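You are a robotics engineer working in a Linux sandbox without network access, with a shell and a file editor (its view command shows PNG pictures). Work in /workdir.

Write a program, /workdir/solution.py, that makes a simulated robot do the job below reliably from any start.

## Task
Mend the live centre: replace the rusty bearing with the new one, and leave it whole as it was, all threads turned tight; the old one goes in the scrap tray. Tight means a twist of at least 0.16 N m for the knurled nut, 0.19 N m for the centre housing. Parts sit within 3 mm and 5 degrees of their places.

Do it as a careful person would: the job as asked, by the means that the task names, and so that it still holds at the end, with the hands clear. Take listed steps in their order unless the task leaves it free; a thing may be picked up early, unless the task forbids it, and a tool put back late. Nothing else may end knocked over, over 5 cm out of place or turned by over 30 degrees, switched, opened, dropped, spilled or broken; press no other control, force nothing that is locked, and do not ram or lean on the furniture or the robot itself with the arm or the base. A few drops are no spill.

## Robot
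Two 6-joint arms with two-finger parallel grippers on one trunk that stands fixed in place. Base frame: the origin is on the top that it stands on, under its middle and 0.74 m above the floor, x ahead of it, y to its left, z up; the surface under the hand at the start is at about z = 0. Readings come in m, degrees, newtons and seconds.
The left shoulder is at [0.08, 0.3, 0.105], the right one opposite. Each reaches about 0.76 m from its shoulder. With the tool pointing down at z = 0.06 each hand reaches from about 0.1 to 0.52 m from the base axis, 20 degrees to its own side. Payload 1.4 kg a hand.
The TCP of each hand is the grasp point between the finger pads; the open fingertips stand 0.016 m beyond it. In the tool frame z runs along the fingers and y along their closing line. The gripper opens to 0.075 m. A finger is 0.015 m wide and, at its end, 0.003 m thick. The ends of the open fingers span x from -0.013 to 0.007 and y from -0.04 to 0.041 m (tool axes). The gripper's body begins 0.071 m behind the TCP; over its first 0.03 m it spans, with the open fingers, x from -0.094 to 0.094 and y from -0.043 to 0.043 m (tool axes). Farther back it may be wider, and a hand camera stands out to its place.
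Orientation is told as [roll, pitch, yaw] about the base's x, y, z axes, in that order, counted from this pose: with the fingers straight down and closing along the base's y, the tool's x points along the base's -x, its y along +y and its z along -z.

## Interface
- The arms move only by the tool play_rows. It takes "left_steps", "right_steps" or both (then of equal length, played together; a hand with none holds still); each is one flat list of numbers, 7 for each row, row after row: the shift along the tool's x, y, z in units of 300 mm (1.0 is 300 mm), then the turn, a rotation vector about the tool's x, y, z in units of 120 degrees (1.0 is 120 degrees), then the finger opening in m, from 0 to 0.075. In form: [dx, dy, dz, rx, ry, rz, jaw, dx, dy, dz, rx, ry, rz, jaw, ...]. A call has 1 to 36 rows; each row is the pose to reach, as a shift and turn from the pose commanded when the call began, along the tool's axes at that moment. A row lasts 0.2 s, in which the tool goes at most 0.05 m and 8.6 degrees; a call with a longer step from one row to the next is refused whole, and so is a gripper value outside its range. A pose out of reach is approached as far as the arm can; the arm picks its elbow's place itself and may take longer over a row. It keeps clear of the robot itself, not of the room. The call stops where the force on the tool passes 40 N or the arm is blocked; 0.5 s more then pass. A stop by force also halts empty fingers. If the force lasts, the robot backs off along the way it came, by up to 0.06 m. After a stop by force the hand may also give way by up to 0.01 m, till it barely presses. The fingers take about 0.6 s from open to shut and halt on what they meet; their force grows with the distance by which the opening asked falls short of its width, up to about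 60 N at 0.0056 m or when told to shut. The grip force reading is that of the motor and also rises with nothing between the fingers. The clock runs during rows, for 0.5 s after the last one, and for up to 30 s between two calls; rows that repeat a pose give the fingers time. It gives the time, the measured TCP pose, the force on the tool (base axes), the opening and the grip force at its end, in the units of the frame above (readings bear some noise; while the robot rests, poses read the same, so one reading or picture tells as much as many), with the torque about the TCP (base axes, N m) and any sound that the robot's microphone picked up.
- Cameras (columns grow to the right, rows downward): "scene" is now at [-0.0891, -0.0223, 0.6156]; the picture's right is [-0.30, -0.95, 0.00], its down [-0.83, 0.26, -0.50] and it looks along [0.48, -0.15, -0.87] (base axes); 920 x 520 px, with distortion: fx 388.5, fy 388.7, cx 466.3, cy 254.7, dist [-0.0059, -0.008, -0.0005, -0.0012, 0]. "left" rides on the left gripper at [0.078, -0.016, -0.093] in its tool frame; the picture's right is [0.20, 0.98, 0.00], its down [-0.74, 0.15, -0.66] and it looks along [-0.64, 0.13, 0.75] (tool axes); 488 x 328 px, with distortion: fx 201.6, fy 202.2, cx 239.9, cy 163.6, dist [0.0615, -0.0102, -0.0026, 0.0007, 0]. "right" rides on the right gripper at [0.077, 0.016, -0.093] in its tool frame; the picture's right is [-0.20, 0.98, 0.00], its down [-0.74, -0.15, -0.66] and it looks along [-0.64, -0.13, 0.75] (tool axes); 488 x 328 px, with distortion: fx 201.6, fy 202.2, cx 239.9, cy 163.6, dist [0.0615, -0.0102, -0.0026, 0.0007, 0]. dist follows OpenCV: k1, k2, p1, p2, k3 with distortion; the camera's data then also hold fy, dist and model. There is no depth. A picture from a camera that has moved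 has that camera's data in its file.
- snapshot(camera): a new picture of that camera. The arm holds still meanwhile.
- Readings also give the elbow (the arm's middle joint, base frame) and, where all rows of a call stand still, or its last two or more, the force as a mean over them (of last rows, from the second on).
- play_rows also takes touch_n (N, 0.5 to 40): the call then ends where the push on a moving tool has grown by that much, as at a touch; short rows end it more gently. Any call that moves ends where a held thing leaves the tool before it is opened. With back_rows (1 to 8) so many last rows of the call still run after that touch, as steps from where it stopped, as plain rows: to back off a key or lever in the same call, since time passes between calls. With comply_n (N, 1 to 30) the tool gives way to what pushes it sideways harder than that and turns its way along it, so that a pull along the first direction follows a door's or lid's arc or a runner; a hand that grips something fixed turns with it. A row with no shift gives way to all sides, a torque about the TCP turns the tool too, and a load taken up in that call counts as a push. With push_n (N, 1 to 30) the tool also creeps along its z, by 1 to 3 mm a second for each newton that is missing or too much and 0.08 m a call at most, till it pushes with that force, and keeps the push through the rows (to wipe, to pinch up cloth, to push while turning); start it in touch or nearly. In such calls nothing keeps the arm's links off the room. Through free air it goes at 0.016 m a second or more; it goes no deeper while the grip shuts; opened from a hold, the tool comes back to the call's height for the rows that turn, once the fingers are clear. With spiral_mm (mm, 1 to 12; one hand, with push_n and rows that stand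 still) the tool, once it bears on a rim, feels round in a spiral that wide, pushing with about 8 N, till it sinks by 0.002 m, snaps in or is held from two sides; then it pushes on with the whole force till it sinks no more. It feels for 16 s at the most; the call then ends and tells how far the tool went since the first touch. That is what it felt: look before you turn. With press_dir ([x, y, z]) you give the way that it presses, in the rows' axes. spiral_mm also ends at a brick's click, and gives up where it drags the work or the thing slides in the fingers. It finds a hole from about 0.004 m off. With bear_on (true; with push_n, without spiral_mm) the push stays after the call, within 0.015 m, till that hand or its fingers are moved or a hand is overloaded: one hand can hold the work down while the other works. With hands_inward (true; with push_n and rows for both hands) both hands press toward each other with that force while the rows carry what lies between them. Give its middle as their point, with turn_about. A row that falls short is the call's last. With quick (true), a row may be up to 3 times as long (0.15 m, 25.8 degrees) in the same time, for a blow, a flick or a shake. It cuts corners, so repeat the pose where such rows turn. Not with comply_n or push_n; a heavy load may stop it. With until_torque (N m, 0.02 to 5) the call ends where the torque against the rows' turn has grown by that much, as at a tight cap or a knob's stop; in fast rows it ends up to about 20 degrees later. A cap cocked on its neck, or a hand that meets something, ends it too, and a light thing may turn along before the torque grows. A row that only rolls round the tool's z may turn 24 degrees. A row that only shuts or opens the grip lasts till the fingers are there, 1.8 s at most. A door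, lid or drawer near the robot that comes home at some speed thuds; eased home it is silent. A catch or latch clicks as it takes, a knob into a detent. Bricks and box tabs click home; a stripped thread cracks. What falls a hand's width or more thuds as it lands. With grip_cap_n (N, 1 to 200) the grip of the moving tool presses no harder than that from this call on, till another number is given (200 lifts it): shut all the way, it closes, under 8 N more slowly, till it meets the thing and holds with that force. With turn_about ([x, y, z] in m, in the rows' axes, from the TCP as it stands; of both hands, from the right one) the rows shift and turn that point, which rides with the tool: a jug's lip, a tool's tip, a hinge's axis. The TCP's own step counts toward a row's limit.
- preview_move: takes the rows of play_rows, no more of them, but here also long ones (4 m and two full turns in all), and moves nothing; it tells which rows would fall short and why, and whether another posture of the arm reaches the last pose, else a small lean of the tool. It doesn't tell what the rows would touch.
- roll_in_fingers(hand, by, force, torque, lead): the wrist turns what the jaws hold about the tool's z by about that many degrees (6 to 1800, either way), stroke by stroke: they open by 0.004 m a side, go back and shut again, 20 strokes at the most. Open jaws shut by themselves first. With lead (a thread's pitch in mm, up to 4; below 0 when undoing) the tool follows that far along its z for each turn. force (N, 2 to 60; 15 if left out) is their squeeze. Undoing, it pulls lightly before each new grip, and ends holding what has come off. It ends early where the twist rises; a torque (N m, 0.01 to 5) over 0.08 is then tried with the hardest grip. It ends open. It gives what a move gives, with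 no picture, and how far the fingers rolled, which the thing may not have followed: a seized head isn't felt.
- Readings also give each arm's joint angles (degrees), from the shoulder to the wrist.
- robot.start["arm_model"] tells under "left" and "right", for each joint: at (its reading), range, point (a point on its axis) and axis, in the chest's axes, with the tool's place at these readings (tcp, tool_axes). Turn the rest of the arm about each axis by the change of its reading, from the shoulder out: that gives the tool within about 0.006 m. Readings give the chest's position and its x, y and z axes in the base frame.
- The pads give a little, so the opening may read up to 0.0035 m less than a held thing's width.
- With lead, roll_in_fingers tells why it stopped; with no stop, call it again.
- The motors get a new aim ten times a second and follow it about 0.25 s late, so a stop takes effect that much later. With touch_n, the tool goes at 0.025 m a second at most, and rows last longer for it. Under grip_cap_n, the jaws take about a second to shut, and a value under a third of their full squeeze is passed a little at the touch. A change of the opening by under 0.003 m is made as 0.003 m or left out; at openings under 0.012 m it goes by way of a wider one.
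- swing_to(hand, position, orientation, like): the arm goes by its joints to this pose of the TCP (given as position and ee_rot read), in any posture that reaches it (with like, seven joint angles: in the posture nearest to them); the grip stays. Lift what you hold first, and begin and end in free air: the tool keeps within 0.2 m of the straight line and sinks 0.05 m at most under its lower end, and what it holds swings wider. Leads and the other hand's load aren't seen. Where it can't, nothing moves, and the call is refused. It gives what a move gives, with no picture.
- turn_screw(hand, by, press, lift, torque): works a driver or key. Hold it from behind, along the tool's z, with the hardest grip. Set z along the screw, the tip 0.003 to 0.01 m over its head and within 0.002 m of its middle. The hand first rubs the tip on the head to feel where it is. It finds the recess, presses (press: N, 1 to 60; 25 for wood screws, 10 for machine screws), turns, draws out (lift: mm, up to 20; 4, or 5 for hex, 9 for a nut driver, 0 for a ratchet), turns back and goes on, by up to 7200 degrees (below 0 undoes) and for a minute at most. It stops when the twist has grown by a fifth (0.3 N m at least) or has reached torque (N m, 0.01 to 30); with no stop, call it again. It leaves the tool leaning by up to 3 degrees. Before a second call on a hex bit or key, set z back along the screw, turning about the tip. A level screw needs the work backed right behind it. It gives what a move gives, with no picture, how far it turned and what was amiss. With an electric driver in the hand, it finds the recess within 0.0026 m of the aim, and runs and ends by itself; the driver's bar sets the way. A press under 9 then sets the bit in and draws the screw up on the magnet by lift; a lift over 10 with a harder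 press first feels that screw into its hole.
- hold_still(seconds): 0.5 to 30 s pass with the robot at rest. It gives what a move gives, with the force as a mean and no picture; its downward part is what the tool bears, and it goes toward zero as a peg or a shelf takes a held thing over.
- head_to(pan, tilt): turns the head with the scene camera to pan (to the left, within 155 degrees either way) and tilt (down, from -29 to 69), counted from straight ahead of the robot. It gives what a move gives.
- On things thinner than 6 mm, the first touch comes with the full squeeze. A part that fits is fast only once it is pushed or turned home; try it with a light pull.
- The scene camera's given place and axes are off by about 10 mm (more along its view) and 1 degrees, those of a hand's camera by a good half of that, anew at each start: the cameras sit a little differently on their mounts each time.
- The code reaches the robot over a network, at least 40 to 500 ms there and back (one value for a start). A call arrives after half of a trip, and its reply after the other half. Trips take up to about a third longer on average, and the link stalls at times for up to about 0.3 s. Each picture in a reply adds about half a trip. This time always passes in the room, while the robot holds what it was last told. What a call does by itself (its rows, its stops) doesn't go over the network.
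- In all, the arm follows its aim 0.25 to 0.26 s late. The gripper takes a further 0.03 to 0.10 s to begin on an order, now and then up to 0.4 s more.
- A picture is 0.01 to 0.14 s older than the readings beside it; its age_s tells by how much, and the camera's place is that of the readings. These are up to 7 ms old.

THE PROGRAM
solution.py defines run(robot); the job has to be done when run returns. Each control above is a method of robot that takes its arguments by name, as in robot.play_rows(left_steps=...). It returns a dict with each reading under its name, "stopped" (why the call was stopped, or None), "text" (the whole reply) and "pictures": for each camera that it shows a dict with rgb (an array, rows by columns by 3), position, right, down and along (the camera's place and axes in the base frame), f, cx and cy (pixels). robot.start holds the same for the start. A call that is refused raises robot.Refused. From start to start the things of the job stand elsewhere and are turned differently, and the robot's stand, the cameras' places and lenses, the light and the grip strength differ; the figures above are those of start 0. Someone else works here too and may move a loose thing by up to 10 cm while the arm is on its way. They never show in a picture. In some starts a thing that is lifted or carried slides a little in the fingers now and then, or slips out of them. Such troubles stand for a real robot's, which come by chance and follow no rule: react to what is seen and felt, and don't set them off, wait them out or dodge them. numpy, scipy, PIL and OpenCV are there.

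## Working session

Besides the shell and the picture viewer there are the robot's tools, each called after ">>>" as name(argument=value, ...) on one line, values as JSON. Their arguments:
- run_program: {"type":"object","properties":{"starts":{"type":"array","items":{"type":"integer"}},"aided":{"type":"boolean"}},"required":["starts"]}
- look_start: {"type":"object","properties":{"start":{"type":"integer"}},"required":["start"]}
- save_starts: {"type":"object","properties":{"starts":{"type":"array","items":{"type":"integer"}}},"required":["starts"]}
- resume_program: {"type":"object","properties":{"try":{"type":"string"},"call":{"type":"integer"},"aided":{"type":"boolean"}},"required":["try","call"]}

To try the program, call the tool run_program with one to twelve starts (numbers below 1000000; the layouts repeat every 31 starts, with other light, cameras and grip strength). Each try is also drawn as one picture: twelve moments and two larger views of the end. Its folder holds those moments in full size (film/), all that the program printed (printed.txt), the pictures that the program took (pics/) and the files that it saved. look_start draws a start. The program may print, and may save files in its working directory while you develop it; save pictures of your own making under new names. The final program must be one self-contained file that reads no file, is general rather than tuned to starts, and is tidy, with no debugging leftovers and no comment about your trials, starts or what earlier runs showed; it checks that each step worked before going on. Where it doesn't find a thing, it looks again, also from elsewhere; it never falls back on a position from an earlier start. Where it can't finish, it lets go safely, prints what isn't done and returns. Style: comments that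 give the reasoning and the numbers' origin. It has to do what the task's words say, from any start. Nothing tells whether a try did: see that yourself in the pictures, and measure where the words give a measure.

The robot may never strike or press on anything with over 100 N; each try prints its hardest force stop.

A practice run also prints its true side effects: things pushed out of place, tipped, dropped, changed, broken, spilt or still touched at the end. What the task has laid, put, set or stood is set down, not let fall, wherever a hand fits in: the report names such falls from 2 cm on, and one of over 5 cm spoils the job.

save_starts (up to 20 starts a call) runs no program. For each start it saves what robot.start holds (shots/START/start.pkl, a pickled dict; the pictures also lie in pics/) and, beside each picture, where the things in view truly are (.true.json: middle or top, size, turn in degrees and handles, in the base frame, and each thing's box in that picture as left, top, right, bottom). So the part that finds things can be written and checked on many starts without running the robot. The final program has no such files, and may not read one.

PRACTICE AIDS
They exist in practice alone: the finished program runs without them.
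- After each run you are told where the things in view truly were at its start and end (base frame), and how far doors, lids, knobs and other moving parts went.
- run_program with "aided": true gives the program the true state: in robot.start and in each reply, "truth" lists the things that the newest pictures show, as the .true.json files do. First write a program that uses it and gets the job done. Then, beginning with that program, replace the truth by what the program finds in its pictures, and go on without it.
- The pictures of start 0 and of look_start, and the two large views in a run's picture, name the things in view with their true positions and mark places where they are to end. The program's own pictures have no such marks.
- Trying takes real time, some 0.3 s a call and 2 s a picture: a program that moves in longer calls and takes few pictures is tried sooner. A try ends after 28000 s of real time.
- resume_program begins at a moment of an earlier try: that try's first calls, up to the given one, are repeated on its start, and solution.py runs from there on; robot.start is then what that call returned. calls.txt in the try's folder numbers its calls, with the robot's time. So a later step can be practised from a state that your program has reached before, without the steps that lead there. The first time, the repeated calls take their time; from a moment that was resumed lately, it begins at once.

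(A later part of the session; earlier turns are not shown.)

```bash
cd /workdir/dev/src; wc -l *.py; cat g_job.py
```

```text
  146 a_geometry.py
  218 b_arm.py
  139 c_space.py
  242 d_vision.py
  150 e_things.py
  355 f_bench.py
  512 g_job.py
 1762 total
from f_bench import *


# ---------------------------------------------------------------- the job

RING_GRIP, HARD_GRIP = 35, 200              # N; 200 lifts the cap
HOUSING_TILT = 35                           # only tilted so far can the hand lift it over the nut
SHANK_HOLD = 0.119                          # the TCP over the housing's rim, when carrying it
TIGHT = 0.26                                # N m: a third more than the 0.19 that is asked
# A stop comes late, so the grip is set to slip before a thread could strip.  The pads' friction
# is about 0.38, so a grip of F slips at a twist of 0.38 F times the part's width.
SLIP_TWIST = 0.40


class Job(Bench):

    def mend(self):
        self.map_table()
        self.calibrate(self.arm)
        for part in (self.housing, self.nut, *self.rings):
            self.carry(part, self.park)
        self.carry(self.rusty, self.scrap)
        for part in (self.new, *self.rings[::-1], self.nut, self.housing):
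            self.carry(part, self.mount)
        self.stow(*self.arms)

    def calibrate(self, arm):
        """The first look at the fixture is from beside it, as the hand may still be 2 cm off."""
        foot, ahead = self.on_axis(PLATE_TOP), np.array([-0.065, 0, 0.175])
        for yaws in (np.arange(-90, 91, 10), np.arange(30, 111, 10), np.arange(-110, -29, 10)):
            try:
                self.go(arm, placing(foot, ahead, *self.stance(arm, [foot], ahead, tilts=(10, 0, 20, 30), yaws=yaws, give=15)), rest=1)
                return self.sight_fixture(arm)
            except Trouble as trouble:
                print(f"Looking again: {trouble}.")
        raise Trouble("the hand camera does not find the fixture")

    def carry(self, part, put):
        """Takes a part from wherever it is and puts it; after any mishap it starts from what it finds."""
        mishap = False
        self.watch()
        for _ in range(16):
            say(f"=== {part.name}: {put.__name__}")  #DEV
            try:
                if mishap:
                    mishap = False
                    self.recover()
                    self.watch()
                arm = self.scrapper() if put == self.scrap else self.arm
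                if put == self.mount and part.mounted and part.sure:
                    return self.tighten(part) if part.turns else None
                if arm.held is part:
                    put(arm, part)
                    if put != self.mount:
                        return
                elif self.other(arm).held is part:
                    self.park(self.other(arm), part, arm)
                elif part.mounted:
                    self.take_off(part)
                elif part is self.housing:
                    self.take_up_housing()
                else:
                    self.take_up(part, arm)
            except (Trouble, self.robot.Refused) as trouble:
                print(f"{part.name.capitalize()}: {trouble}; trying again.")
                mishap = True
        raise Trouble(f"the {part.name} would not go where it belongs")

    def reaches(self, arm, point, without):
        """The room that a nearly upright hand has at this point of the table."""
        points = point + np.outer([0.002, 0.04], UP)
        return stances(arm, points, TIPS_POINT, self.blocks(arm, without), tilts=TILTS[:5])[2]

    def scrapper(self):
        if self.tray is None:
            return self.arm
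        return max((self.arm, self.helper), key=lambda arm: min(self.reaches(arm, self.tray[:3] + 0.07 * UP, ["tray"]), 0.02))

    def recover(self):
        """Takes stock after a mishap, and draws the hands up and out of the work."""
        for arm in (a for a in self.arms if a not in self.stowed):
            arm.whim = RANDOM.uniform(-35, 35)      # the next try is not to be the same as this one
            part, over_shaft = arm.held, norm((arm.held_at if arm.held else arm.pose)[:2] - self.fixture[:2]) < 0.025
            if part and not arm.has(part, slid=True):       # over the shaft it is taken to have fallen onto that
                part.spot = None if over_shaft else arm.held_at * [1, 1, 0]
                arm.held, part.mounted, part.turned, part.sure = None, over_shaft, part.turns, False
            elif part:
                self.sight_held(arm, self.look(arm))
                if over_shaft and arm.held_at[2] < SHAFT_TOP + 0.008:   # not clear of it: back down it goes
                    self.slide_down(arm, part, arm.pose)
                    arm.held, part.mounted, part.turned, part.sure = None, True, part.turns, False
            if arm.held:
                rise = 0 if over_shaft else 0.04 - arm.held_at[2]
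            else:
                arm.grip(max(arm.jaw, 0.055), load=0)
                round_housing = self.place_of(self.housing) is not None and norm(arm.pose[:2] - self.place_of(self.housing)[:2]) < 0.04
                rise = (self.place_of(self.housing)[2] + 0.19 if round_housing else 0.16 if over_shaft else 0.06) - arm.pose[2]
            if rise > 0.003:
                arm.line(moved(arm.pose, rise * UP), rest=1)

    # -- on the table

    def take_up(self, part, wanted):
        """Takes a ring with the wanted arm, or with the other if that gets at it much better."""
        for _ in range(4):
            if part.spot is None:
                self.search(lambda view: self.spy(part, view), part.name, self.fixture)
            arm = max((wanted, self.other(wanted)), key=lambda arm: min(self.reaches(arm, part.spot, [part]), 0.008))
            if not arm.calibrated:
                self.calibrate(arm)
            yaw, tilt = self.stance(arm, part.spot + np.outer([0.002, 0.03], UP), TIPS_POINT, [part], tilts=TILTS)
            self.go(arm, placing(part.spot + 0.03 * UP, TIPS_POINT, yaw, tilt), jaw=part.width + 0.018, rest=1)
            if self.sight_loose(arm, part):
                break
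        else:
            raise Trouble("it is not where it seemed to be")
        # The fingertips go down onto the table, so that they take the ring by its whole height.
        low = placing(part.spot, TIPS_POINT, yaw, tilt)
        arm.settle(moved(low, 0.008 * UP), within=0.0025)
        if arm.touch_down(low) > 0.007:
            raise Trouble("a finger came down on something")
        self.take(arm, part, np.r_[part.spot[:2], apply(arm.tool, TIPS_POINT[None])[0, 2] - 0.002])
        arm.line(moved(arm.pose, 0.03 * UP))
        self.check_hold(arm)

    def sight_loose(self, arm, part):
        """Finds a part under the hand; tells whether it is near enough to take from here."""
        view, expected = self.look(arm), part.spot
        seen = match(view, part.shape(), standing(view), [*expected[:2], 0, 0], [0.007, 0.007, 0.0015, 1], gap=3, tries=1000)
        say("  loose", part.name, seen, "off", (seen.values[:3] - expected) * 1000, tint_of(view, part.shape(), standing(view)(seen.values)))  #DEV
        if seen.merit > SURE:
            part.spot = seen.values[:3]
            return norm(part.spot[:2] - expected[:2]) < 0.012
        self.search(lambda view: self.spy(part, view), part.name, expected)
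        return False

    def take_up_housing(self):
        arm, part = self.arm, self.housing
        for _ in range(4):
            yaw, tilt = self.stance(arm, part.spot + np.outer([SHANK_HOLD, SHANK_HOLD + 0.06], UP), TCP, [part], tilts=(HOUSING_TILT,))
            self.go(arm, placing(part.spot + (part.height + 0.035) * UP, TCP, yaw, 15), jaw=0.06, rest=1)
            if self.sight_loose(arm, part):
                break
        else:
            raise Trouble("it is not where it seemed to be")
        for _ in range(2):
            arm.settle(placing(part.spot + SHANK_HOLD * UP, TCP, yaw, tilt))
            if not self.sight_loose(arm, part):
                raise Trouble("it is not between the fingers")
            if norm(arm.pose[:2] - part.spot[:2]) < 0.0025:
                break
        self.take(arm, part, part.spot)
        arm.line(moved(arm.pose, 0.04 * UP), step=0.012, load=part.weight, rest=1)
        self.check_hold(arm)

    def take(self, arm, part, at):
        """Shuts the fingers on a part that stands at that place."""
        arm.grip(0.0, grip_cap_n=HARD_GRIP if part is self.housing else RING_GRIP)
        if not arm.has(part):
            raise Trouble(f"the fingers shut to {arm.opening * 1000:.0f} mm, which is not its width")
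        arm.grasp = inverse(arm.tool) @ frame(at, about(2, arm.pose[3]))
        arm.grasp[1, 3] = 0                 # the fingers centre it
        arm.held, arm.taken, arm.pinch = part, arm.grasp, arm.opening
        part.spot, part.mounted, part.sure = None, False, True

    def park(self, arm, part, taker=None):
        """Puts a part on the table, where the taker (if it is the other arm) can get at it too."""
        for _ in range(4):
            if part is self.housing:
                spot, tilts = self.housing_spot(arm, level_tilt(arm)), (level_tilt(arm),)
            else:
                spot, tilts = self.ring_spots({arm, taker or arm})[0], (level_tilt(arm), *TILTS)
            yaw, tilt = self.stance(arm, spot + np.outer([0.002, 0.06], UP), arm.grasp[:3, 3], tilts=tilts)
            self.go(arm, placing(spot + 0.06 * UP, arm.grasp[:3, 3], yaw, tilt), rest=1)
            view = self.look(arm)
            self.sight_held(arm, view)
            if part is self.housing:
                tilt = level_tilt(arm)
                break
            if self.is_bare(arm, view, spot):
                break
            self.free = self.free[norm(self.free - spot) > 0.04]        # something has been put there
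        self.set_down(arm, part, spot, yaw, tilt)

    def scrap(self, arm, part):
        for _ in range(4):
            if self.tray is None:
                self.search(self.spy_tray, "scrap tray", self.fixture)
            floor = self.tray[:3] + TRAY_FLOOR * UP
            yaw, tilt = self.stance(arm, floor + np.outer([0.005, 0.11], UP), arm.grasp[:3, 3], ["tray"], tilts=(level_tilt(arm), *TILTS))
            self.go(arm, placing(floor + 0.11 * UP, arm.grasp[:3, 3], yaw, tilt), rest=1)
            expected, view = self.tray, self.look(arm)
            if not self.spy_tray(view):
                self.search(self.spy_tray, "scrap tray", expected)
            elif norm(self.tray[:2] - expected[:2]) < 0.02:
                return self.set_down(arm, part, self.tray[:3] + TRAY_FLOOR * UP, yaw, tilt)
        raise Trouble("the tray is not where it seemed to be")

    def set_down(self, arm, part, spot, yaw, tilt):
        askew = part.radius * abs(sind(tilt - level_tilt(arm)))
        low = placing(spot + askew * UP, arm.grasp[:3, 3], yaw, tilt)
        arm.line(moved(low, 0.014 * UP), rest=1)
        if part is self.housing:
            # Pushed down, it would tip with the soft wrist; so the arm only ceases to bear it.  That lowers it by 8 mm.
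            arm.line(moved(low, 0.006 * UP), step=0.004, rest=1)
            say("  before unloading", (arm.pose - low)[:3] * 1000)  #DEV
            arm.line(moved(low, 0.004 * UP), load=0, rest=2)
            over = arm.pose[2] - low[2]
            say("  unloaded", (arm.pose - low)[:3] * 1000)  #DEV
        else:
            over = arm.touch_down(low, 0.022)
        self.check_hold(arm)
        if over > (0.014 if part in (self.rusty, self.housing) else 0.009):     # their heights are less well known
            self.free = self.free[norm(self.free - spot) > 0.04]
            arm.line(moved(arm.pose, 0.03 * UP), load=part.weight)
            raise Trouble("it came down on something")
        part.spot = arm.held_at - askew * UP
        if part is self.rusty:              # fingers that open on the tray's floor would drag it
            arm.line(moved(arm.pose, 0.002 * UP), rest=1)
        self.let_go(arm, part.height + 0.035 - SHANK_HOLD if part is self.housing else 0.035)

    def let_go(self, arm, rise):
        part, arm.held = arm.held, None
        arm.grip(part.width + (0.035 if part is self.housing else 0.014), load=0)
        if rise:
            arm.line(moved(arm.pose, rise * UP))

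    # -- on the shaft

    def over_shaft(self, part):
        """The pose from which the fingers go straight down round a part on the shaft."""
        arm = self.arm
        arm.whim = 0                        # the camera is gauged for one view of the shaft
        if part is self.housing:
            heights = part.seat + SHANK_HOLD + np.array([0, 0.1])
            yaw, _ = self.stance(arm, [self.on_axis(z) for z in heights], TCP, ["shaft"], tilts=(HOUSING_TILT,))
            return np.r_[self.on_axis(0.237), yaw, 15]
        yaw, tilt = self.stance(arm, [self.on_axis(part.seat), self.on_axis(0.135)], TIPS_POINT, ["shaft"], give=5)
        return placing(self.on_axis(0.142), TIPS_POINT, yaw, tilt)

    def take_off(self, part):
        arm, above = self.arm, self.over_shaft(part)
        self.go(arm, above, jaw=0.06 if part is self.housing else 0.05)
        if part is self.nut:
            self.wind_off(part)
        else:
            self.lift_off(part, above)
        if not part.turns and arm.held_at[2] < SHOULDER - 0.005:
            arm.line(placing(self.on_axis(SHOULDER - 0.009), arm.grasp[:3, 3], *above[3:]), step=0.015, rest=1)
            self.gauge(arm)
        arm.line(placing(self.seeming_axis(part, SHAFT_TOP + 0.014), arm.grasp[:3, 3], *self.level_pose(arm)[3:]), step=0.015)
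        self.check_hold(arm)

    def level_pose(self, arm):
        return np.r_[arm.pose[:4], level_tilt(arm)]

    def lift_off(self, part, above):
        """Takes a ring, or unscrews and takes the housing, and lifts it a little to feel that it is free."""
        arm, raise_by = self.arm, 0.0
        for _ in range(7):
            if part.turned < part.turns:
                self.reach_round(part)
                self.unscrew(part, part.turns + 0.25)
                part.turned = part.turns
            at = self.place_of(part)
            if part is self.housing:
                hold = placing(at + SHANK_HOLD * UP, TCP, above[3], HOUSING_TILT)
                arm.grip(0.05)
                arm.line(np.r_[arm.pose[:3], above[3], arm.pose[4]])
            else:                           # the tips stay just clear of the ring below, which may be wider
                hold = placing(at + (0.0025 + raise_by) * UP, TIPS_POINT, *above[3:])
            arm.line(hold, jaw=max(arm.jaw, 0.05), rest=1)
            if part is self.housing:        # tilted so far, the camera looks over the fixture
                shift = self.sight_mounted(part, self.look(arm))
                part.shift = np.zeros(3) if shift is None else shift
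                at, hold = at + part.shift, moved(hold, part.shift)
            else:
                self.sight_fixture(arm)
            arm.settle(hold)
            try:
                self.take(arm, part, at)
            except Trouble:                 # too wide is the ring below, too narrow the bare shaft
                raise_by += 0.002 if arm.opening > part.width else -0.002
                if raise_by < -0.003 and not part.sure:
                    part.mounted = False
                    raise Trouble("it is not on the shaft") from None
                arm.grip(0.05)
                continue
            # A thread catches again at the least turn forward, so it is turned back as it is lifted.
            lifted = moved(hold, 0.009 * UP, yaw=15 if part.turns else 0)
            arm.line(lifted, step=0.003, load=part.weight, rest=1)
            self.check_hold(arm)
            if lifted[2] - arm.pose[2] < 0.005:
                return
            arm.held, part.mounted, part.turned = None, True, max(part.turns - 0.5, 0)
            arm.grip(0.05, load=0)
        raise Trouble("it does not come off")

    def wind_off(self, part):
        """A nut that is let go at the end of its thread may spring off, so its last strokes pull it."""
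        arm = self.arm
        self.reach_round(part)
        if not part.turned:
            self.take(arm, part, self.place_of(part))
            self.gauge(arm)
            arm.held, part.mounted = None, True
        low, high, tilt = self.unscrew(part, part.turns - 0.45)
        while part.turned < 2 * part.turns:
            self.wind(part, low, tilt)
            at = self.place_of(part)
            self.take(arm, part, at)
            arm.line(moved(arm.pose, 0.008 * UP), step=0.004)
            turned = self.turn(part, high, tilt, 0.008, pace=15, rest=1)
            self.check_hold(arm)
            say("  pulled", (arm.held_at - at) * 1000)  #DEV
            if arm.held_at[2] - at[2] > 0.005 + turned * PITCH / 2:
                return
            arm.held, part.mounted = None, True
            arm.grip(0.05)
        raise Trouble("it does not come off")

    def mount(self, arm, part):
        arm.whim = 0
        # Where it strikes the shaft's end, the next tries go round about what the camera says.
        for aside in np.r_[np.zeros((2, 3)), circle(0.1 * part.radius, 0, 3), circle(0.18 * part.radius, 0, 5)]:
            level = self.hover(arm, part)
            if level is None:
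                break
            arm.plumb(arm.grasp[:3, 3], self.seeming_axis(part, SHAFT_TOP) + aside, 0.006 if part is self.nut else 0.01)
            self.check_hold(arm)
            say("  dipped to", (arm.held_at - self.seeming_axis(part, SHAFT_TOP)) * 1000)  #DEV
            if self.start_thread(arm) if part is self.nut else (
                    arm.held_at[2] < self.seeming_axis(part, SHAFT_TOP - 0.004)[2] and self.slide_down(arm, part, level)):
                part.mounted, part.turned = True, part.turns
                return self.let_go(arm, 0 if part.turns else SHAFT_TOP + 0.016 + TIP - arm.pose[2])
            print(f"The {part.name} did not go on; trying again.")
            arm.line(moved(level, 0.002 * UP, yaw=10 if part.turns else 0), step=0.012)
            self.check_hold(arm)
        self.park(arm, part)                # it sits badly in the fingers, and is taken afresh

    def hover(self, arm, part):
        """Holds a part 9 mm over the shaft; gives the pose that has it level there, if there is one."""
        for _ in range(3):
            tilt = level_tilt(arm) if abs(level_tilt(arm)) > 2 else 0
            ends = [self.seeming_axis(part, z) for z in (part.seat + part.turns * PITCH, SHAFT_TOP + 0.009)]
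            try:
                level = placing(ends[1], arm.grasp[:3, 3], *self.stance(arm, ends, arm.grasp[:3, 3], ["shaft"], tilts=(tilt,), give=4))
            except Trouble:
                return None
            dip = atand(0.01, norm(self.fixture[:2] - arm.base))    # the shoulder tips it so far on the way down
            above = placing(ends[1], arm.grasp[:3, 3], level[3], tilt + dip)
            if norm(arm.pose[:2] - self.fixture[:2]) > 0.03:
                self.go(arm, moved(above, 0.006 * UP))
            arm.line(above, rest=2)
            self.check_hold(arm)
            self.sight_held(arm, self.look(arm) if part is self.housing else self.sight_fixture(arm))
            off = arm.held_at - ends[1]
            if norm(off[:2]) < 0.005 and abs(off[2]) < 0.0035 and abs(level_tilt(arm) - tilt) < 3:
                break
        return placing(ends[1], arm.grasp[:3, 3], *level[3:])

    def slide_down(self, arm, part, level):
        """Lowers a part that is round the shaft; tells whether it has got to its seat."""
        def at(z):
            return placing(self.seeming_axis(part, z), arm.grasp[:3, 3], *level[3:])

        def gets_to(z, within):
            """It may catch on an edge, and is then wriggled round."""
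            for wriggle in (0.002, 0.0035, 0):
                self.check_hold(arm)
                say(f"  stage {z:.3f} residual {(arm.pose-at(z))[:3]*1000}")  #DEV
                if arm.pose[2] - at(z)[2] < within:
                    return True
                if wriggle:
                    pushing = at(max(arm.held_at[2] - 0.008, z - 0.004))
                    arm.follow([moved(pushing, by) for by in circle(wriggle, 0, 11, 0, 450)] + [pushing, at(z - 0.002)], rest=1)
            return False

        seat = part.seat + part.turns * PITCH
        # Short stages keep the push small if it jams: the arm gives about 1 mm for each newton.
        for z in np.arange(arm.held_at[2] - 0.018, seat + 0.004, -0.02):
            arm.line(at(z), step=0.008, rest=1)
            if not gets_to(z, 0.007):
                return False
        arm.touch_down(at(seat), 0.012)
        return gets_to(seat, 0.005)

    def start_thread(self, arm):
        """Turns the nut forward under the push that it has; if it has caught, a light pull does not lift it."""
        arm.line(moved(arm.pose, -0.003 * UP, yaw=-45))
        low = arm.pose
        arm.line(moved(low, 0.007 * UP), rest=1)
        self.check_hold(arm)
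        say(f"  pull: rose {(arm.pose[2]-low[2])*1000:.1f}")  #DEV
        return arm.pose[2] - low[2] < 0.002

    # -- threads

    def hold_height(self, part):
        """The TCP's height for turning: low on the housing's shank, on nearly all of the nut."""
        return part.seat + np.clip(part.turned, 0, part.turns) * PITCH + (0.114 if part is self.housing else 0.001 + TIP)

    def swing(self, part):
        """The widest clear range of yaw for turning a part, and the tilt for it."""
        arm, yaws, best = self.arm, np.arange(-125, 126, 5), (0, 0, 0, 0)
        heights = self.hold_height(part) + PITCH * (np.array([[0], [part.turns + 1]]) - part.turned)
        # Close to its base the arm cannot hold the hand quite upright; a lean costs less than short strokes.
        for tilt, lean in lattice((0, 8, 16, 24) if part is self.housing else [0], (0.5, 2, 3.5)):
            poses = stack(*self.fixture[:2], heights, arm.bearing_to(self.fixture) + yaws, tilt)
            clear = (clearance(arm, poses, self.blocks(arm, ["shaft"]), lean) > 0.008).all(0)
            for run in np.split(np.arange(len(yaws)), np.flatnonzero(np.diff(clear)) + 1):
                if clear[run[0]]:
                    low, high = yaws[run[[0, -1]]]
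                    best = max(best, (min(high - low, 150) - 2 * tilt - 30 * (lean - 0.5), low, high, tilt))
        say("  swing", np.array(best))  #DEV
        if best[0] < 20:
            raise Trouble("the hand has no room to turn it")
        return best[1:]

    def sweep_to(self, part, yaw, tilt, rise=0.0, pace=23):
        """Rows that turn the hand about the shaft, to a yaw that is counted from the arm's line."""
        here, bearing = self.arm.pose, self.arm.bearing_to(self.fixture)
        there = np.r_[self.on_axis(self.hold_height(part) + rise), bearing + yaw, tilt]
        here[3] = bearing + wrap(here[3] - bearing)
        n = int(norm((there - here)[3:]) / pace + norm((there - here)[:3]) / 0.02) + 1
        return here + np.r_[np.arange(1, n), n - 0.25, n][:, None] / n * (there - here)

    def wind(self, part, yaw, tilt):
        """Opens the fingers and turns them back round the part."""
        arm, rows = self.arm, self.sweep_to(part, yaw, tilt)
        arm.follow(rows, jaw=part.width + 0.018, rest=1)
        say("  wound off", (arm.pose - rows[-1])[:3] * 1000)  #DEV
        arm.settle(rows[-1], 0.004)

    def turn(self, part, yaw, tilt, rise=0.0, pace=23, **options):
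        """Turns the gripped part; gives the turns that the hand made."""
        arm, bearing = self.arm, self.arm.bearing_to(self.fixture)
        first, before = wrap(arm.pose[3] - bearing), part.turned
        part.turned += (yaw - first) / 360
        rows = self.sweep_to(part, yaw, tilt, rise, pace)
        rows[:, :3] = rows[-1, :3]          # on the axis from the first row on
        done = arm.follow(rows, **options)
        turned = wrap(arm.pose[3] - bearing) - first
        part.turned = before + (turned - np.clip(turned, -3, 3)) / 360      # 3 degrees go in wind-up
        say(f"  stroke turned {part.turned:.2f} by {turned:.0f}", arm.stopped)  #DEV
        if not arm.has(part) or not done and "torque" not in arm.stopped:
            raise Trouble("the fingers lost it in turning")
        return part.turned - before

    def stroke(self, part, first, last, tilt, grip, **options):
        """Winds to the first yaw, grips and turns to the last; tells whether the twist stopped it."""
        self.wind(part, first, tilt)
        self.arm.grip(0.0, grip_cap_n=grip)
        if not self.arm.has(part):
            raise Trouble("the fingers missed it")
        self.turn(part, last, tilt, **options)
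        return "torque" in self.arm.stopped

    def reach_round(self, part):
        """Lowers the open fingers round a threaded part, and looks at the fixture."""
        arm = self.arm
        if norm(arm.pose[:2] - self.fixture[:2]) > 0.02:
            self.go(arm, self.over_shaft(part), jaw=0.055)
        low, high, tilt = self.swing(part)
        yaw = arm.bearing_to(self.fixture) + np.clip(0, low, high)
        arm.line(np.r_[self.on_axis(self.hold_height(part)), yaw, tilt], jaw=max(arm.jaw, 0.05), rest=1)
        self.sight_fixture(arm)

    def unscrew(self, part, until):
        """Undoes a thread up to so many turns; gives the swing."""
        low, high, tilt = self.swing(part)
        while part.turned < until - 0.05:
            self.stroke(part, max(low, high - 360 * (until - part.turned) - 3), high, tilt, HARD_GRIP)
        return low, high, tilt

    def tighten(self, part):
        """Runs a part down until the twist stops the hand, and then once more in a slow stroke."""
        self.reach_round(part)
        arm, (low, high, tilt) = self.arm, self.swing(part)
        grip = SLIP_TWIST / (0.38 * part.width) + 3     # the grip comes out 3 N under its cap
        middle, tight = (low + high) / 2, False
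        for _ in range(int((part.turned + 2.5) * 360 / (high - low)) + 1):      # a thread may catch late
            tight = (self.stroke(part, high, low, tilt, grip * (1.3 if part.turned < -1 else 1), until_torque=TIGHT)
                     and self.stroke(part, min(middle + 20, high), max(middle - 20, low), tilt, grip, pace=3, until_torque=TIGHT))
            if tight:
                break
        arm.grip(0.05)
        self.reach_round(part)
        if not tight or part.turned > 1.7:  # 2.5 mm short of its seat
            part.turned = part.turned if tight else part.turns
            part.sure = False
            raise Trouble("it sticks on its thread" if tight else "it turns without getting tight")
        part.turned = 0
        arm.line(np.r_[self.on_axis(0.237 if part is self.housing else 0.158), arm.pose[3:]])
        print(f"The {part.name} is tight.")

    def give_up(self, trouble):
        print(f"Not done: {trouble}.")
        for step in (self.recover, lambda: [self.park(arm, arm.held) for arm in self.arms if arm.held], lambda: self.stow(*self.arms)):
            try:
                step()
            except (Trouble, self.robot.Refused) as further:
                print(f"In letting go: {further}.")


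def run(robot):
    job = Job(robot)
    try:
        job.mend()
        print("The live centre is mended.")
    except (Trouble, robot.Refused) as trouble:
        job.give_up(trouble)
```

```bash
cd /workdir/dev/src; cat f_bench.py
```

```text
from e_things import *


# ---------------------------------------------------------------- the bench: where things are

TIPS_POINT = np.array([-0.001, 0, TIP])     # between the fingertips, in the tool frame
TCP = np.zeros(3)
TILTS = (0, -10, 10, -20, 20, -30, 30)
SURE = 0.5                                  # the least merit of a match that is believed


class Bench:
    """Knows what stands where, looks for things, and takes the arms past them."""

    def __init__(self, robot):
        self.robot = robot
        self.arms = [Arm(robot, side) for side in ("left", "right")]
        self.parts = parts()
        self.housing, self.nut, *self.rings, self.rusty, self.new = self.parts
        self.fixture = self.tray = self.leaflet = None      # [x, y, z, yaw]
        self.arm = self.helper = self.free = self.wall = None
        self.stowed = set()

    # -- obstacles and ways

    def other(self, arm):
        return self.arms[arm is self.arms[0]]

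    def blocks(self, arm, without=()):
        other = self.other(arm)
        found = [*MAST, *(block(a.base, FOOT, 0, FOOT_TOP) for a in self.arms),
                 block(other.base - [0.06, 0], (0.06, 0), 0.065 + arm.berth, 0.7),                 # the folded arm
                 block(other.base + [0.1, 0], (0.12, 0), 0.09, 0.7, bottom=0.35),
                 block(self.fixture, PLATE, 0, PLATE_TOP, self.fixture[3]),
                 block(self.fixture, CLAMP, 0, CLAMP_TOP, self.fixture[3]),
                 block(self.leaflet, LEAFLET, 0, LEAFLET_TOP, self.leaflet[3], LEAFLET_LEAN), self.wall]
        if self.tray is not None and "tray" not in without:
            found.append(block(self.tray, TRAY, 0, TRAY_TOP, self.tray[3]))
        if "shaft" not in without:
            found += [block(self.fixture, radius=0.022, top=0.052), block(self.fixture, radius=BORE, top=SHAFT_TOP)]
        for part in self.parts:
            at = self.place_of(part)
            if at is not None and part not in without and not (part.mounted and "shaft" in without):
                found += part.blocks(at)
        return found

    def place_of(self, part):
        if any(arm.held is part for arm in self.arms):
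            return None
        return self.on_axis(part.seat + part.turned * PITCH) if part.mounted else part.spot

    def on_axis(self, z):
        return np.r_[self.fixture[:2], z]

    def seeming_axis(self, part, z):
        """Where a held part seems to be when it is on the axis; the usual shift serves if it has none."""
        shifts = [ring.shift for ring in (*self.rings, self.rusty) if ring.shift is not None]
        return self.on_axis(z) + (np.median(shifts or [TCP], 0) if part.shift is None else part.shift)

    def stance(self, arm, points, in_tool, without=(), **options):
        yaw, tilt, room = stances(arm, np.array(points), in_tool, self.blocks(arm, without), **options)
        say(f"  stance yaw_rel {wrap(yaw-arm.bearing_to(np.array(points[0]))):.0f} tilt {tilt:.0f} room {room*1000:.0f}")  #DEV
        if room < 0:
            raise Trouble("the hand has no room there")
        return yaw, tilt

    def go(self, arm, pose, **options):
        """Takes one arm to a pose, once the other is out of its way."""
        self.stow(self.other(arm))
        self.stowed.discard(arm)
        self.travel(arm, pose, **options)

    def travel(self, arm, pose, **options):
        heavy = arm.held is self.housing    # it would swing in the fingers if it were tipped or hurried
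        poses = route(arm, pose, self.blocks(arm), 0.6 if heavy else 1.0, heavy)
        for leg in np.split(poses, [-5] if heavy and len(poses) > 8 else []):   # a halt to feel if it has slid
            done = arm.follow(leg, **options)
            self.check_hold(arm)
            if not done and norm(arm.pose[:3] - leg[-1, :3]) > 0.015:
                raise Trouble("the arm was stopped on its way")

    def check_hold(self, arm):
        if arm.held and not arm.has(arm.held, slid=True):
            raise Trouble(f"the {arm.held.name} slipped out")
        if arm.held is self.housing and abs(arm.opening - arm.pinch) > 0.0009:  # 1 cm along its taper
            raise Trouble("it slid in the fingers")

    def stow(self, *arms):
        """Folds arms up and back, over their own feet and out of the head camera's view."""
        for arm in (a for a in arms if a not in self.stowed):
            # Never turned outward: there it would hide the table, or meet a wall.
            inward = -np.sign(arm.base[1])
            bearing = inward * np.clip(inward * arm.bearing_to(arm.pose), 0, 15)
            self.travel(arm, np.r_[arm.base + 0.22 * about(2, bearing)[:2, 0], 0.41, bearing, 65], jaw=min(arm.jaw, 0.04), rest=1)
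            self.stowed.add(arm)

    # -- pictures

    def head_view(self, picture):
        """The robot's own feet show how the head camera truly sits."""
        view = View(picture)
        view.learn_table(np.vstack([circle(r, 0, 25, -110, 110) for r in (0.07, 0.085, 0.1)]))     # round the mast
        for arm in self.arms:
            for centre, radius in zip(*body(arm, arm.q)):
                view.hide(apply(inverse(view.frame), centre + 0.7 * radius * lattice(*[[-1, 1]] * 3)))
        told = view.frame
        feet = match(view, Shape(feet_outline), lambda x: inverse(told @ nudge(x)), np.zeros(6),
                     [0.008, 0.008, 0.014, 0.014, 0.014, 0.014], gap=4, tries=2500)
        say("  feet", feet)  #DEV
        if feet.merit > SURE:
            view.frame = told @ nudge(feet.values)
        keep_view(view, "head")  #DEV
        return view

    def head_look(self, pan=0):
        self.robot.head_to(pan=pan, tilt=62)
        return self.head_view(self.robot.snapshot(camera="scene")["pictures"]["scene"])

    def survey(self):
        """A head picture of the whole table."""
        self.stow(*self.arms)
        return self.head_look()

    def look(self, arm):
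        picture = self.robot.snapshot(camera=arm.side)["pictures"][arm.side]
        view = View(picture)
        # The joints may have crept since the last reply; the picture tells where they stood.
        arm.take_in(arm.chain.joints(view.frame @ inverse(arm.told_camera)))
        view.frame, to_camera = arm.tool @ arm.camera, inverse(arm.camera)
        for side in (-1, 1):
            for hull in FINGER_HULLS:
                view.hide(apply(to_camera, finger_points(arm.opening, side, hull)))
        view.learn_table(self.free[norm(self.free - view.frame[:3, 3]).argsort()], arm.table)
        arm.table = view.table
        keep_view(view, arm.side)  #DEV
        return view

    def hide_held(self, arm, view):
        if arm.held:
            corners = np.vstack([circle(arm.held.radius + 0.001, z, 12) for z in (-0.001, arm.held.height + 0.001)])
            view.hide(apply(inverse(arm.camera) @ arm.grasp, corners))

    def find_camera(self, arm, picture, opening):
        """The fingers' outline shows how the hand camera truly sits on the gripper."""
        view, edges = View(picture), fingers_outline(opening)
        told = arm.told_camera = inverse(arm.chain.forward(arm.q)) @ view.frame
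        fingers = match(view, Shape(lambda eye: edges), lambda x: inverse(told @ nudge(x)), np.zeros(6),
                        [0.004, 0.004, 0.008, 0.006, 0.006, 0.006], gap=4, tries=3000)
        say("  fingers", arm.side, fingers)  #DEV
        arm.camera, arm.table = told @ nudge(fingers.values), np.median(view.tints, (0, 1))
        return fingers.outline > 0.7

    def sight_fixture(self, arm):
        """Looks, and corrects the arm's joint offsets by where the fixture shows."""
        view = self.look(arm)
        clear = view.open.copy()
        self.hide_held(arm, view)
        fixture = frame(self.fixture[:3], about(2, self.fixture[3]))
        for widen in (1, 5):
            doubt = arm.doubt + np.diag((widen * arm.DRIFT) ** 2)
            seen = match(view, FIXTURE, lambda e: inverse(arm.placed(arm.q, e) @ arm.camera) @ fixture, arm.steady, doubt,
                         gap=4, tries=500 if arm.calibrated and widen == 1 else 3000)
            if seen.merit > SURE and seen.outline > 0.7:
                before = arm.pose  #DEV
                arm.learn(seen.values, doubt, seen.doubt)
                say("  fixture", str(seen)[:26], arm.error * ([1] * 6 + [1e3] * 3 + [1, 1]), "shift", (arm.pose - before) * [1e3, 1e3, 1e3, 1, 1])  #DEV
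                view.frame, view.open = arm.tool @ arm.camera, clear
                return view
            say("  fixture NOT SEEN", seen)  #DEV
        raise Trouble("the fixture does not show in the hand camera")

    def sight_held(self, arm, view):
        """Measures how the held part sits: it may have slid along the pads or swung between them."""
        def fit(guess, doubt, tries):
            seen = match(view, arm.held.shape(ANY), lambda x: inverse(arm.camera) @ guess @ nudge(x), np.zeros(6), doubt, tries=tries)
            say("  held", arm.held.name, seen, tint_of(view, arm.held.shape(ANY), inverse(arm.camera) @ guess @ nudge(seen.values)))  #DEV
            return seen.outline, guess @ nudge(seen.values)     # its colour says little in the hand's shadow

        heavy = arm.held is self.housing
        share, grasp = fit(arm.taken, [0.003, 0.0005, 0.002, 0.005, 0.07 if heavy else 0.015, 0.001], 1200)
        if share < 0.8 or abs(arm.opening - arm.pinch) > 0.0009:
            wider = fit(arm.grasp, [0.012, 0.001, 0.02, 0.01, 0.15, 0.001] if heavy else [0.005, 0.0005, 0.004, 0.005, 0.15, 0.001], 6000)
            if wider[0] > max(share + 0.1, 0.65):
                share, grasp = wider
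                arm.taken = grasp
        if share > 0.65:
            arm.grasp = grasp
        arm.pinch = arm.opening
        say("  grasp", arm.grasp[:3, 3] * 1000, "level at", round(level_tilt(arm), 1))  #DEV
        check_held(arm)  #DEV
        return share > 0.65

    def gauge(self, arm):
        """Half a pixel at the plate is millimetres at the shaft's top.  A held part that is still round
        the shaft is known to be on its axis, so it shows how far the camera is out up there."""
        self.check_hold(arm)
        if self.sight_held(arm, self.sight_fixture(arm)):
            arm.held.shift = arm.held_at - self.on_axis((arm.tool @ arm.taken)[2, 3])
            say("  gauged", arm.held.name, arm.held.shift * 1000)  #DEV

    def sight_mounted(self, part, view):
        """How far from its expected place a part on the shaft shows; None if it does not show there."""
        at, shape = self.place_of(part), part.shape(ANY, on_shaft=True)
        seen = match(view, shape, standing(view), [*at, 0], [0.0015, 0.0015, 0.002, 1], tries=1000)
        say("  mounted", part.name, seen, "off", (seen.values[:3] - at) * 1000, tint_of(view, shape, standing(view)(seen.values)))  #DEV
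        return seen.values[:3] - at if seen.merit > 0.6 and norm(seen.values[:2] - at[:2]) < 0.004 else None

    # -- finding things

    def map_table(self):
        for arm in self.arms:
            self.find_camera(arm, self.robot.start["pictures"][arm.side], arm.opening)
        # The hands start close to the leaflet, so it is found before they move.
        if not (self.spy_work(self.head_view(self.robot.start["pictures"]["scene"]))
                or any(self.spy_work(self.head_look(pan)) for pan in (0, 25, -25, 50, -50))):
            raise Trouble("the live centre or its leaflet is not to be seen")
        # The plate lies square to the wall, which is somewhere behind the leaflet and both hands.
        out = about(2, self.fixture[3])[:, 0]
        out = out * np.sign(out @ (self.leaflet[:3] - self.fixture[:3]))
        corners = apply(frame(self.leaflet[:3], about(2, self.leaflet[3])), stack([-LEAFLET[0], LEAFLET[0]], LEAFLET[1] + LEAFLET_HEEL, 0))
        depth = max((corners @ out).max(), *((body(arm, arm.q)[0] @ out).max() + 0.06 for arm in self.arms))
        self.wall = block(out * (depth + 0.5), (0.5, 2), 0, 2, self.fixture[3])
        self.arm, self.helper = sorted(self.arms, key=lambda arm: norm(arm.base - self.fixture[:2]))
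        view = self.survey()
        self.spy_work(view)
        # Parts are put only where 45 mm round about is bare table.
        spots = lattice(np.arange(-0.15, 0.5, 0.015), np.arange(-0.75, 0.75, 0.015), [0])
        around = np.vstack([circle(r, 0, 12) for r in (0.01, 0.028, 0.045)])
        self.free = spots[view.sample(view.layers[..., 3], view.project(spots[:, None] + around)).min(1) > 0.55]
        self.spy_tray(view)
        self.spy(self.new, view)

    def spy_work(self, view):
        """Finds the fixture and the leaflet, anywhere in front of the robot."""
        places = lattice(np.arange(-0.15, 0.55, 0.008), np.arange(-0.7, 0.7, 0.008), [0], np.arange(0, 180, 15))
        fixture = sweep(view, FIXTURE, places, [0.004, 0.004, 0.001, 5], gap=2.5)
        places = lattice(np.arange(0.15, 0.65, 0.012), np.arange(-0.5, 0.5, 0.025), [0], np.arange(-170, 11, 4))
        leaflet = sweep(view, LEAFLET_FRONT, places, [0.012, 0.02, 0.001, 3], gap=3.5)
        say("  fixture", fixture, "\n  leaflet", leaflet)  #DEV
        if min(fixture.merit, leaflet.merit) > SURE:
            self.fixture, self.leaflet = fixture.values * [1, 1, 0, 1], leaflet.values * [1, 1, 0, 1]
        return min(fixture.merit, leaflet.merit) > SURE

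    def spy_tray(self, view):
        places = lattice(np.arange(-0.1, 0.65, 0.012), np.arange(-0.75, 0.75, 0.012), [0], np.arange(0, 180, 15))
        seen = sweep(view, SCRAP_TRAY, places, [0.008, 0.008, 0.004, 7], gap=4)
        say("  tray", seen)  #DEV
        if seen.colour > 0.55 and seen.outline > 0.4:
            self.tray = seen.values
            return True
        return False

    def spy(self, part, view):
        """Searches all that a picture shows of the table, but for the places of the other parts."""
        places = lattice(np.arange(-0.2, 0.6, 0.004), np.arange(-0.8, 0.8, 0.004), [0], [0])
        places = places[view.shows(view.project(places[:, :3] + part.height / 2 * UP))]
        for other in self.parts:
            if other is not part and other.spot is not None:
                places = places[norm(places[:, :2] - other.spot[:2]) > 0.02]
        far = view.frame[2, 3] > 0.5
        seen = sweep(view, part.shape(), places, [0.003, 0.003, 0.001, 1], gap=1.5 if far else 2.5)
        say("  spy", part.name, seen, tint_of(view, part.shape(), standing(view)(seen.values)))  #DEV
        if seen.merit > SURE:
            part.spot = seen.values[:3] * [1, 1, 0]
        return seen.merit > SURE

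    def watch(self):
        """Someone may move the housing, the one loose thing that is tall enough to be in the arm's way."""
        part = self.housing
        if part.spot is not None:
            view = self.head_look()
            if view.shows(view.project(part.spot + circle(part.radius, np.mean(part.BAND), 8))).all():
                seen = match(view, part.shape(), standing(view), [*part.spot[:2], 0, 0], [0.007, 0.007, 0.002, 1], gap=2)
                say("  watch", seen)  #DEV
                if seen.merit < SURE:
                    self.spy(part, view)

    def is_bare(self, arm, view, spot):
        """Whether the table is empty for 35 mm round a spot, as far as it shows past the held part."""
        self.hide_held(arm, view)
        pixels = view.project(spot + np.vstack([circle(r, 0, int(r * 1500)) for r in np.arange(0.005, 0.036, 0.005)]))
        table = view.sample(view.layers[..., 3], pixels)[view.shows(pixels)]
        say("  bare", len(table), [int((table < t).sum()) for t in (0.02, 0.05, 0.1, 0.2, 0.3, 0.5)])  #DEV
        return (table < 0.05).sum() < 6     # even half a ring covers more of the 207 points

    def search(self, spy, name, near):
        """Looks with the hand from here, with the head, and with the hand from all over the table."""
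        print(f"Looking for the {name}.")
        for arm in self.arms:
            if arm not in self.stowed and spy(self.look(arm)):
                return
        if spy(self.survey()):
            return
        posts = lattice(np.arange(-0.08, 0.4, 0.14), np.arange(-0.63, 0.7, 0.14), [0.16])
        posts = posts[norm(posts[:, None] - self.free)[:, :].min(1) < 0.175]
        for post in posts[norm(posts[:, :2] - near[:2]).argsort()][:10]:
            try:
                self.go(self.arm, placing(post, TCP, *self.stance(self.arm, [post], TCP, give=20)), rest=1)
            except Trouble:
                continue
            if spy(self.look(self.arm)):
                return
        raise Trouble(f"the {name} is not to be found")

    # -- choosing places

    def free_spots(self, arms, apart):
        """Bare spots within reach, and how far each is from where the arms work with ease."""
        spots = self.free
        for arm in arms:
            spots = spots[np.abs(norm(spots[:, :2] - arm.base) - 0.28) < 0.13]
            spots = spots[distances(spots + 0.001 * UP, self.blocks(arm)).min(1) > apart]
        return spots, sum(np.maximum(np.abs(norm(spots[:, :2] - arm.base) - 0.29) - 0.08, 0)
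                          + 0.003 * np.maximum(np.abs(arm.bearing_to(spots)) - 80, 0) for arm in arms)

    def ring_spots(self, arms, count=1):
        """The handiest free spots: near the fixture, with room to put a ring and take it again."""
        spots, strain = self.free_spots(arms, 0.045)
        cost = norm(spots - self.fixture[:3]) + 3 * strain
        spots, cost = spots[cost.argsort()][:200], np.sort(cost)[:200]
        room = AMPLE
        for arm in arms:
            yaw, _, spare = stances(arm, spots[:, None] + np.outer([0.002, 0.04], UP), TIPS_POINT, self.blocks(arm), yaws=np.arange(-60, 61, 30)).T
            room, cost = np.minimum(room, spare), cost + 0.0007 * np.abs(yaw - arm.bearing_to(spots))
        cost += 8 * (AMPLE - room)
        chosen = []
        for k in cost.argsort():
            if len(chosen) < count and room[k] > 0.005 and all(norm(spots[k] - c) > 0.06 for c in chosen):
                chosen.append(spots[k])
        if not chosen:
            raise Trouble("there is no free place on the table")
        return chosen

    def housing_spot(self, arm, tilt):
        """The housing topples at a touch, so it goes where the arm will keep farthest from it."""
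        held, arm.held = arm.held, None
        ends = self.ring_spots([arm], 7) + [p[:3] for p in (self.tray, self.new.spot) if p is not None]
        ways = np.linspace(self.on_axis(0.16), np.array(ends) + 0.02 * UP, 6)
        poses = stack(*np.moveaxis(ways, -1, 0), arm.bearing_to(ways), 0).reshape(-1, 5)
        swing = stack(*self.on_axis(0.13), arm.bearing_to(self.fixture) + np.linspace(-120, 120, 12), 0)
        centres, radii = body(arm, arm.chain.joints(tool_frame(np.r_[poses, swing])))
        arm.held = held
        spots, strain = self.free_spots([arm], 0.07)
        spare = np.array([(distances(centres, self.housing.blocks(spot)).min(-1) - radii).min(-1) for spot in spots]).clip(max=0.07)
        room = stances(arm, spots[:, None] + np.outer([0, 0.06], UP), arm.grasp[:3, 3], self.blocks(arm), tilts=(tilt,), yaws=np.arange(-40, 41, 20))[:, 2]
        score = 3 * room.clip(max=0.02) + spare.min(1) + 2 * spare.mean(1) - 0.04 * norm(spots - self.fixture[:3]) - 0.3 * strain
        if not len(spots) or room[score.argmax()] < 0:
            raise Trouble("there is no free place for the housing")
        say("  housing spot", spots[score.argmax()], room[score.argmax()], spare[score.argmax()].min())  #DEV
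        return spots[score.argmax()]


def level_tilt(arm):
    """The tilt of the tool at which the held part is level."""
    return float(atand(-arm.grasp[0, 2], -arm.grasp[2, 2]))
```

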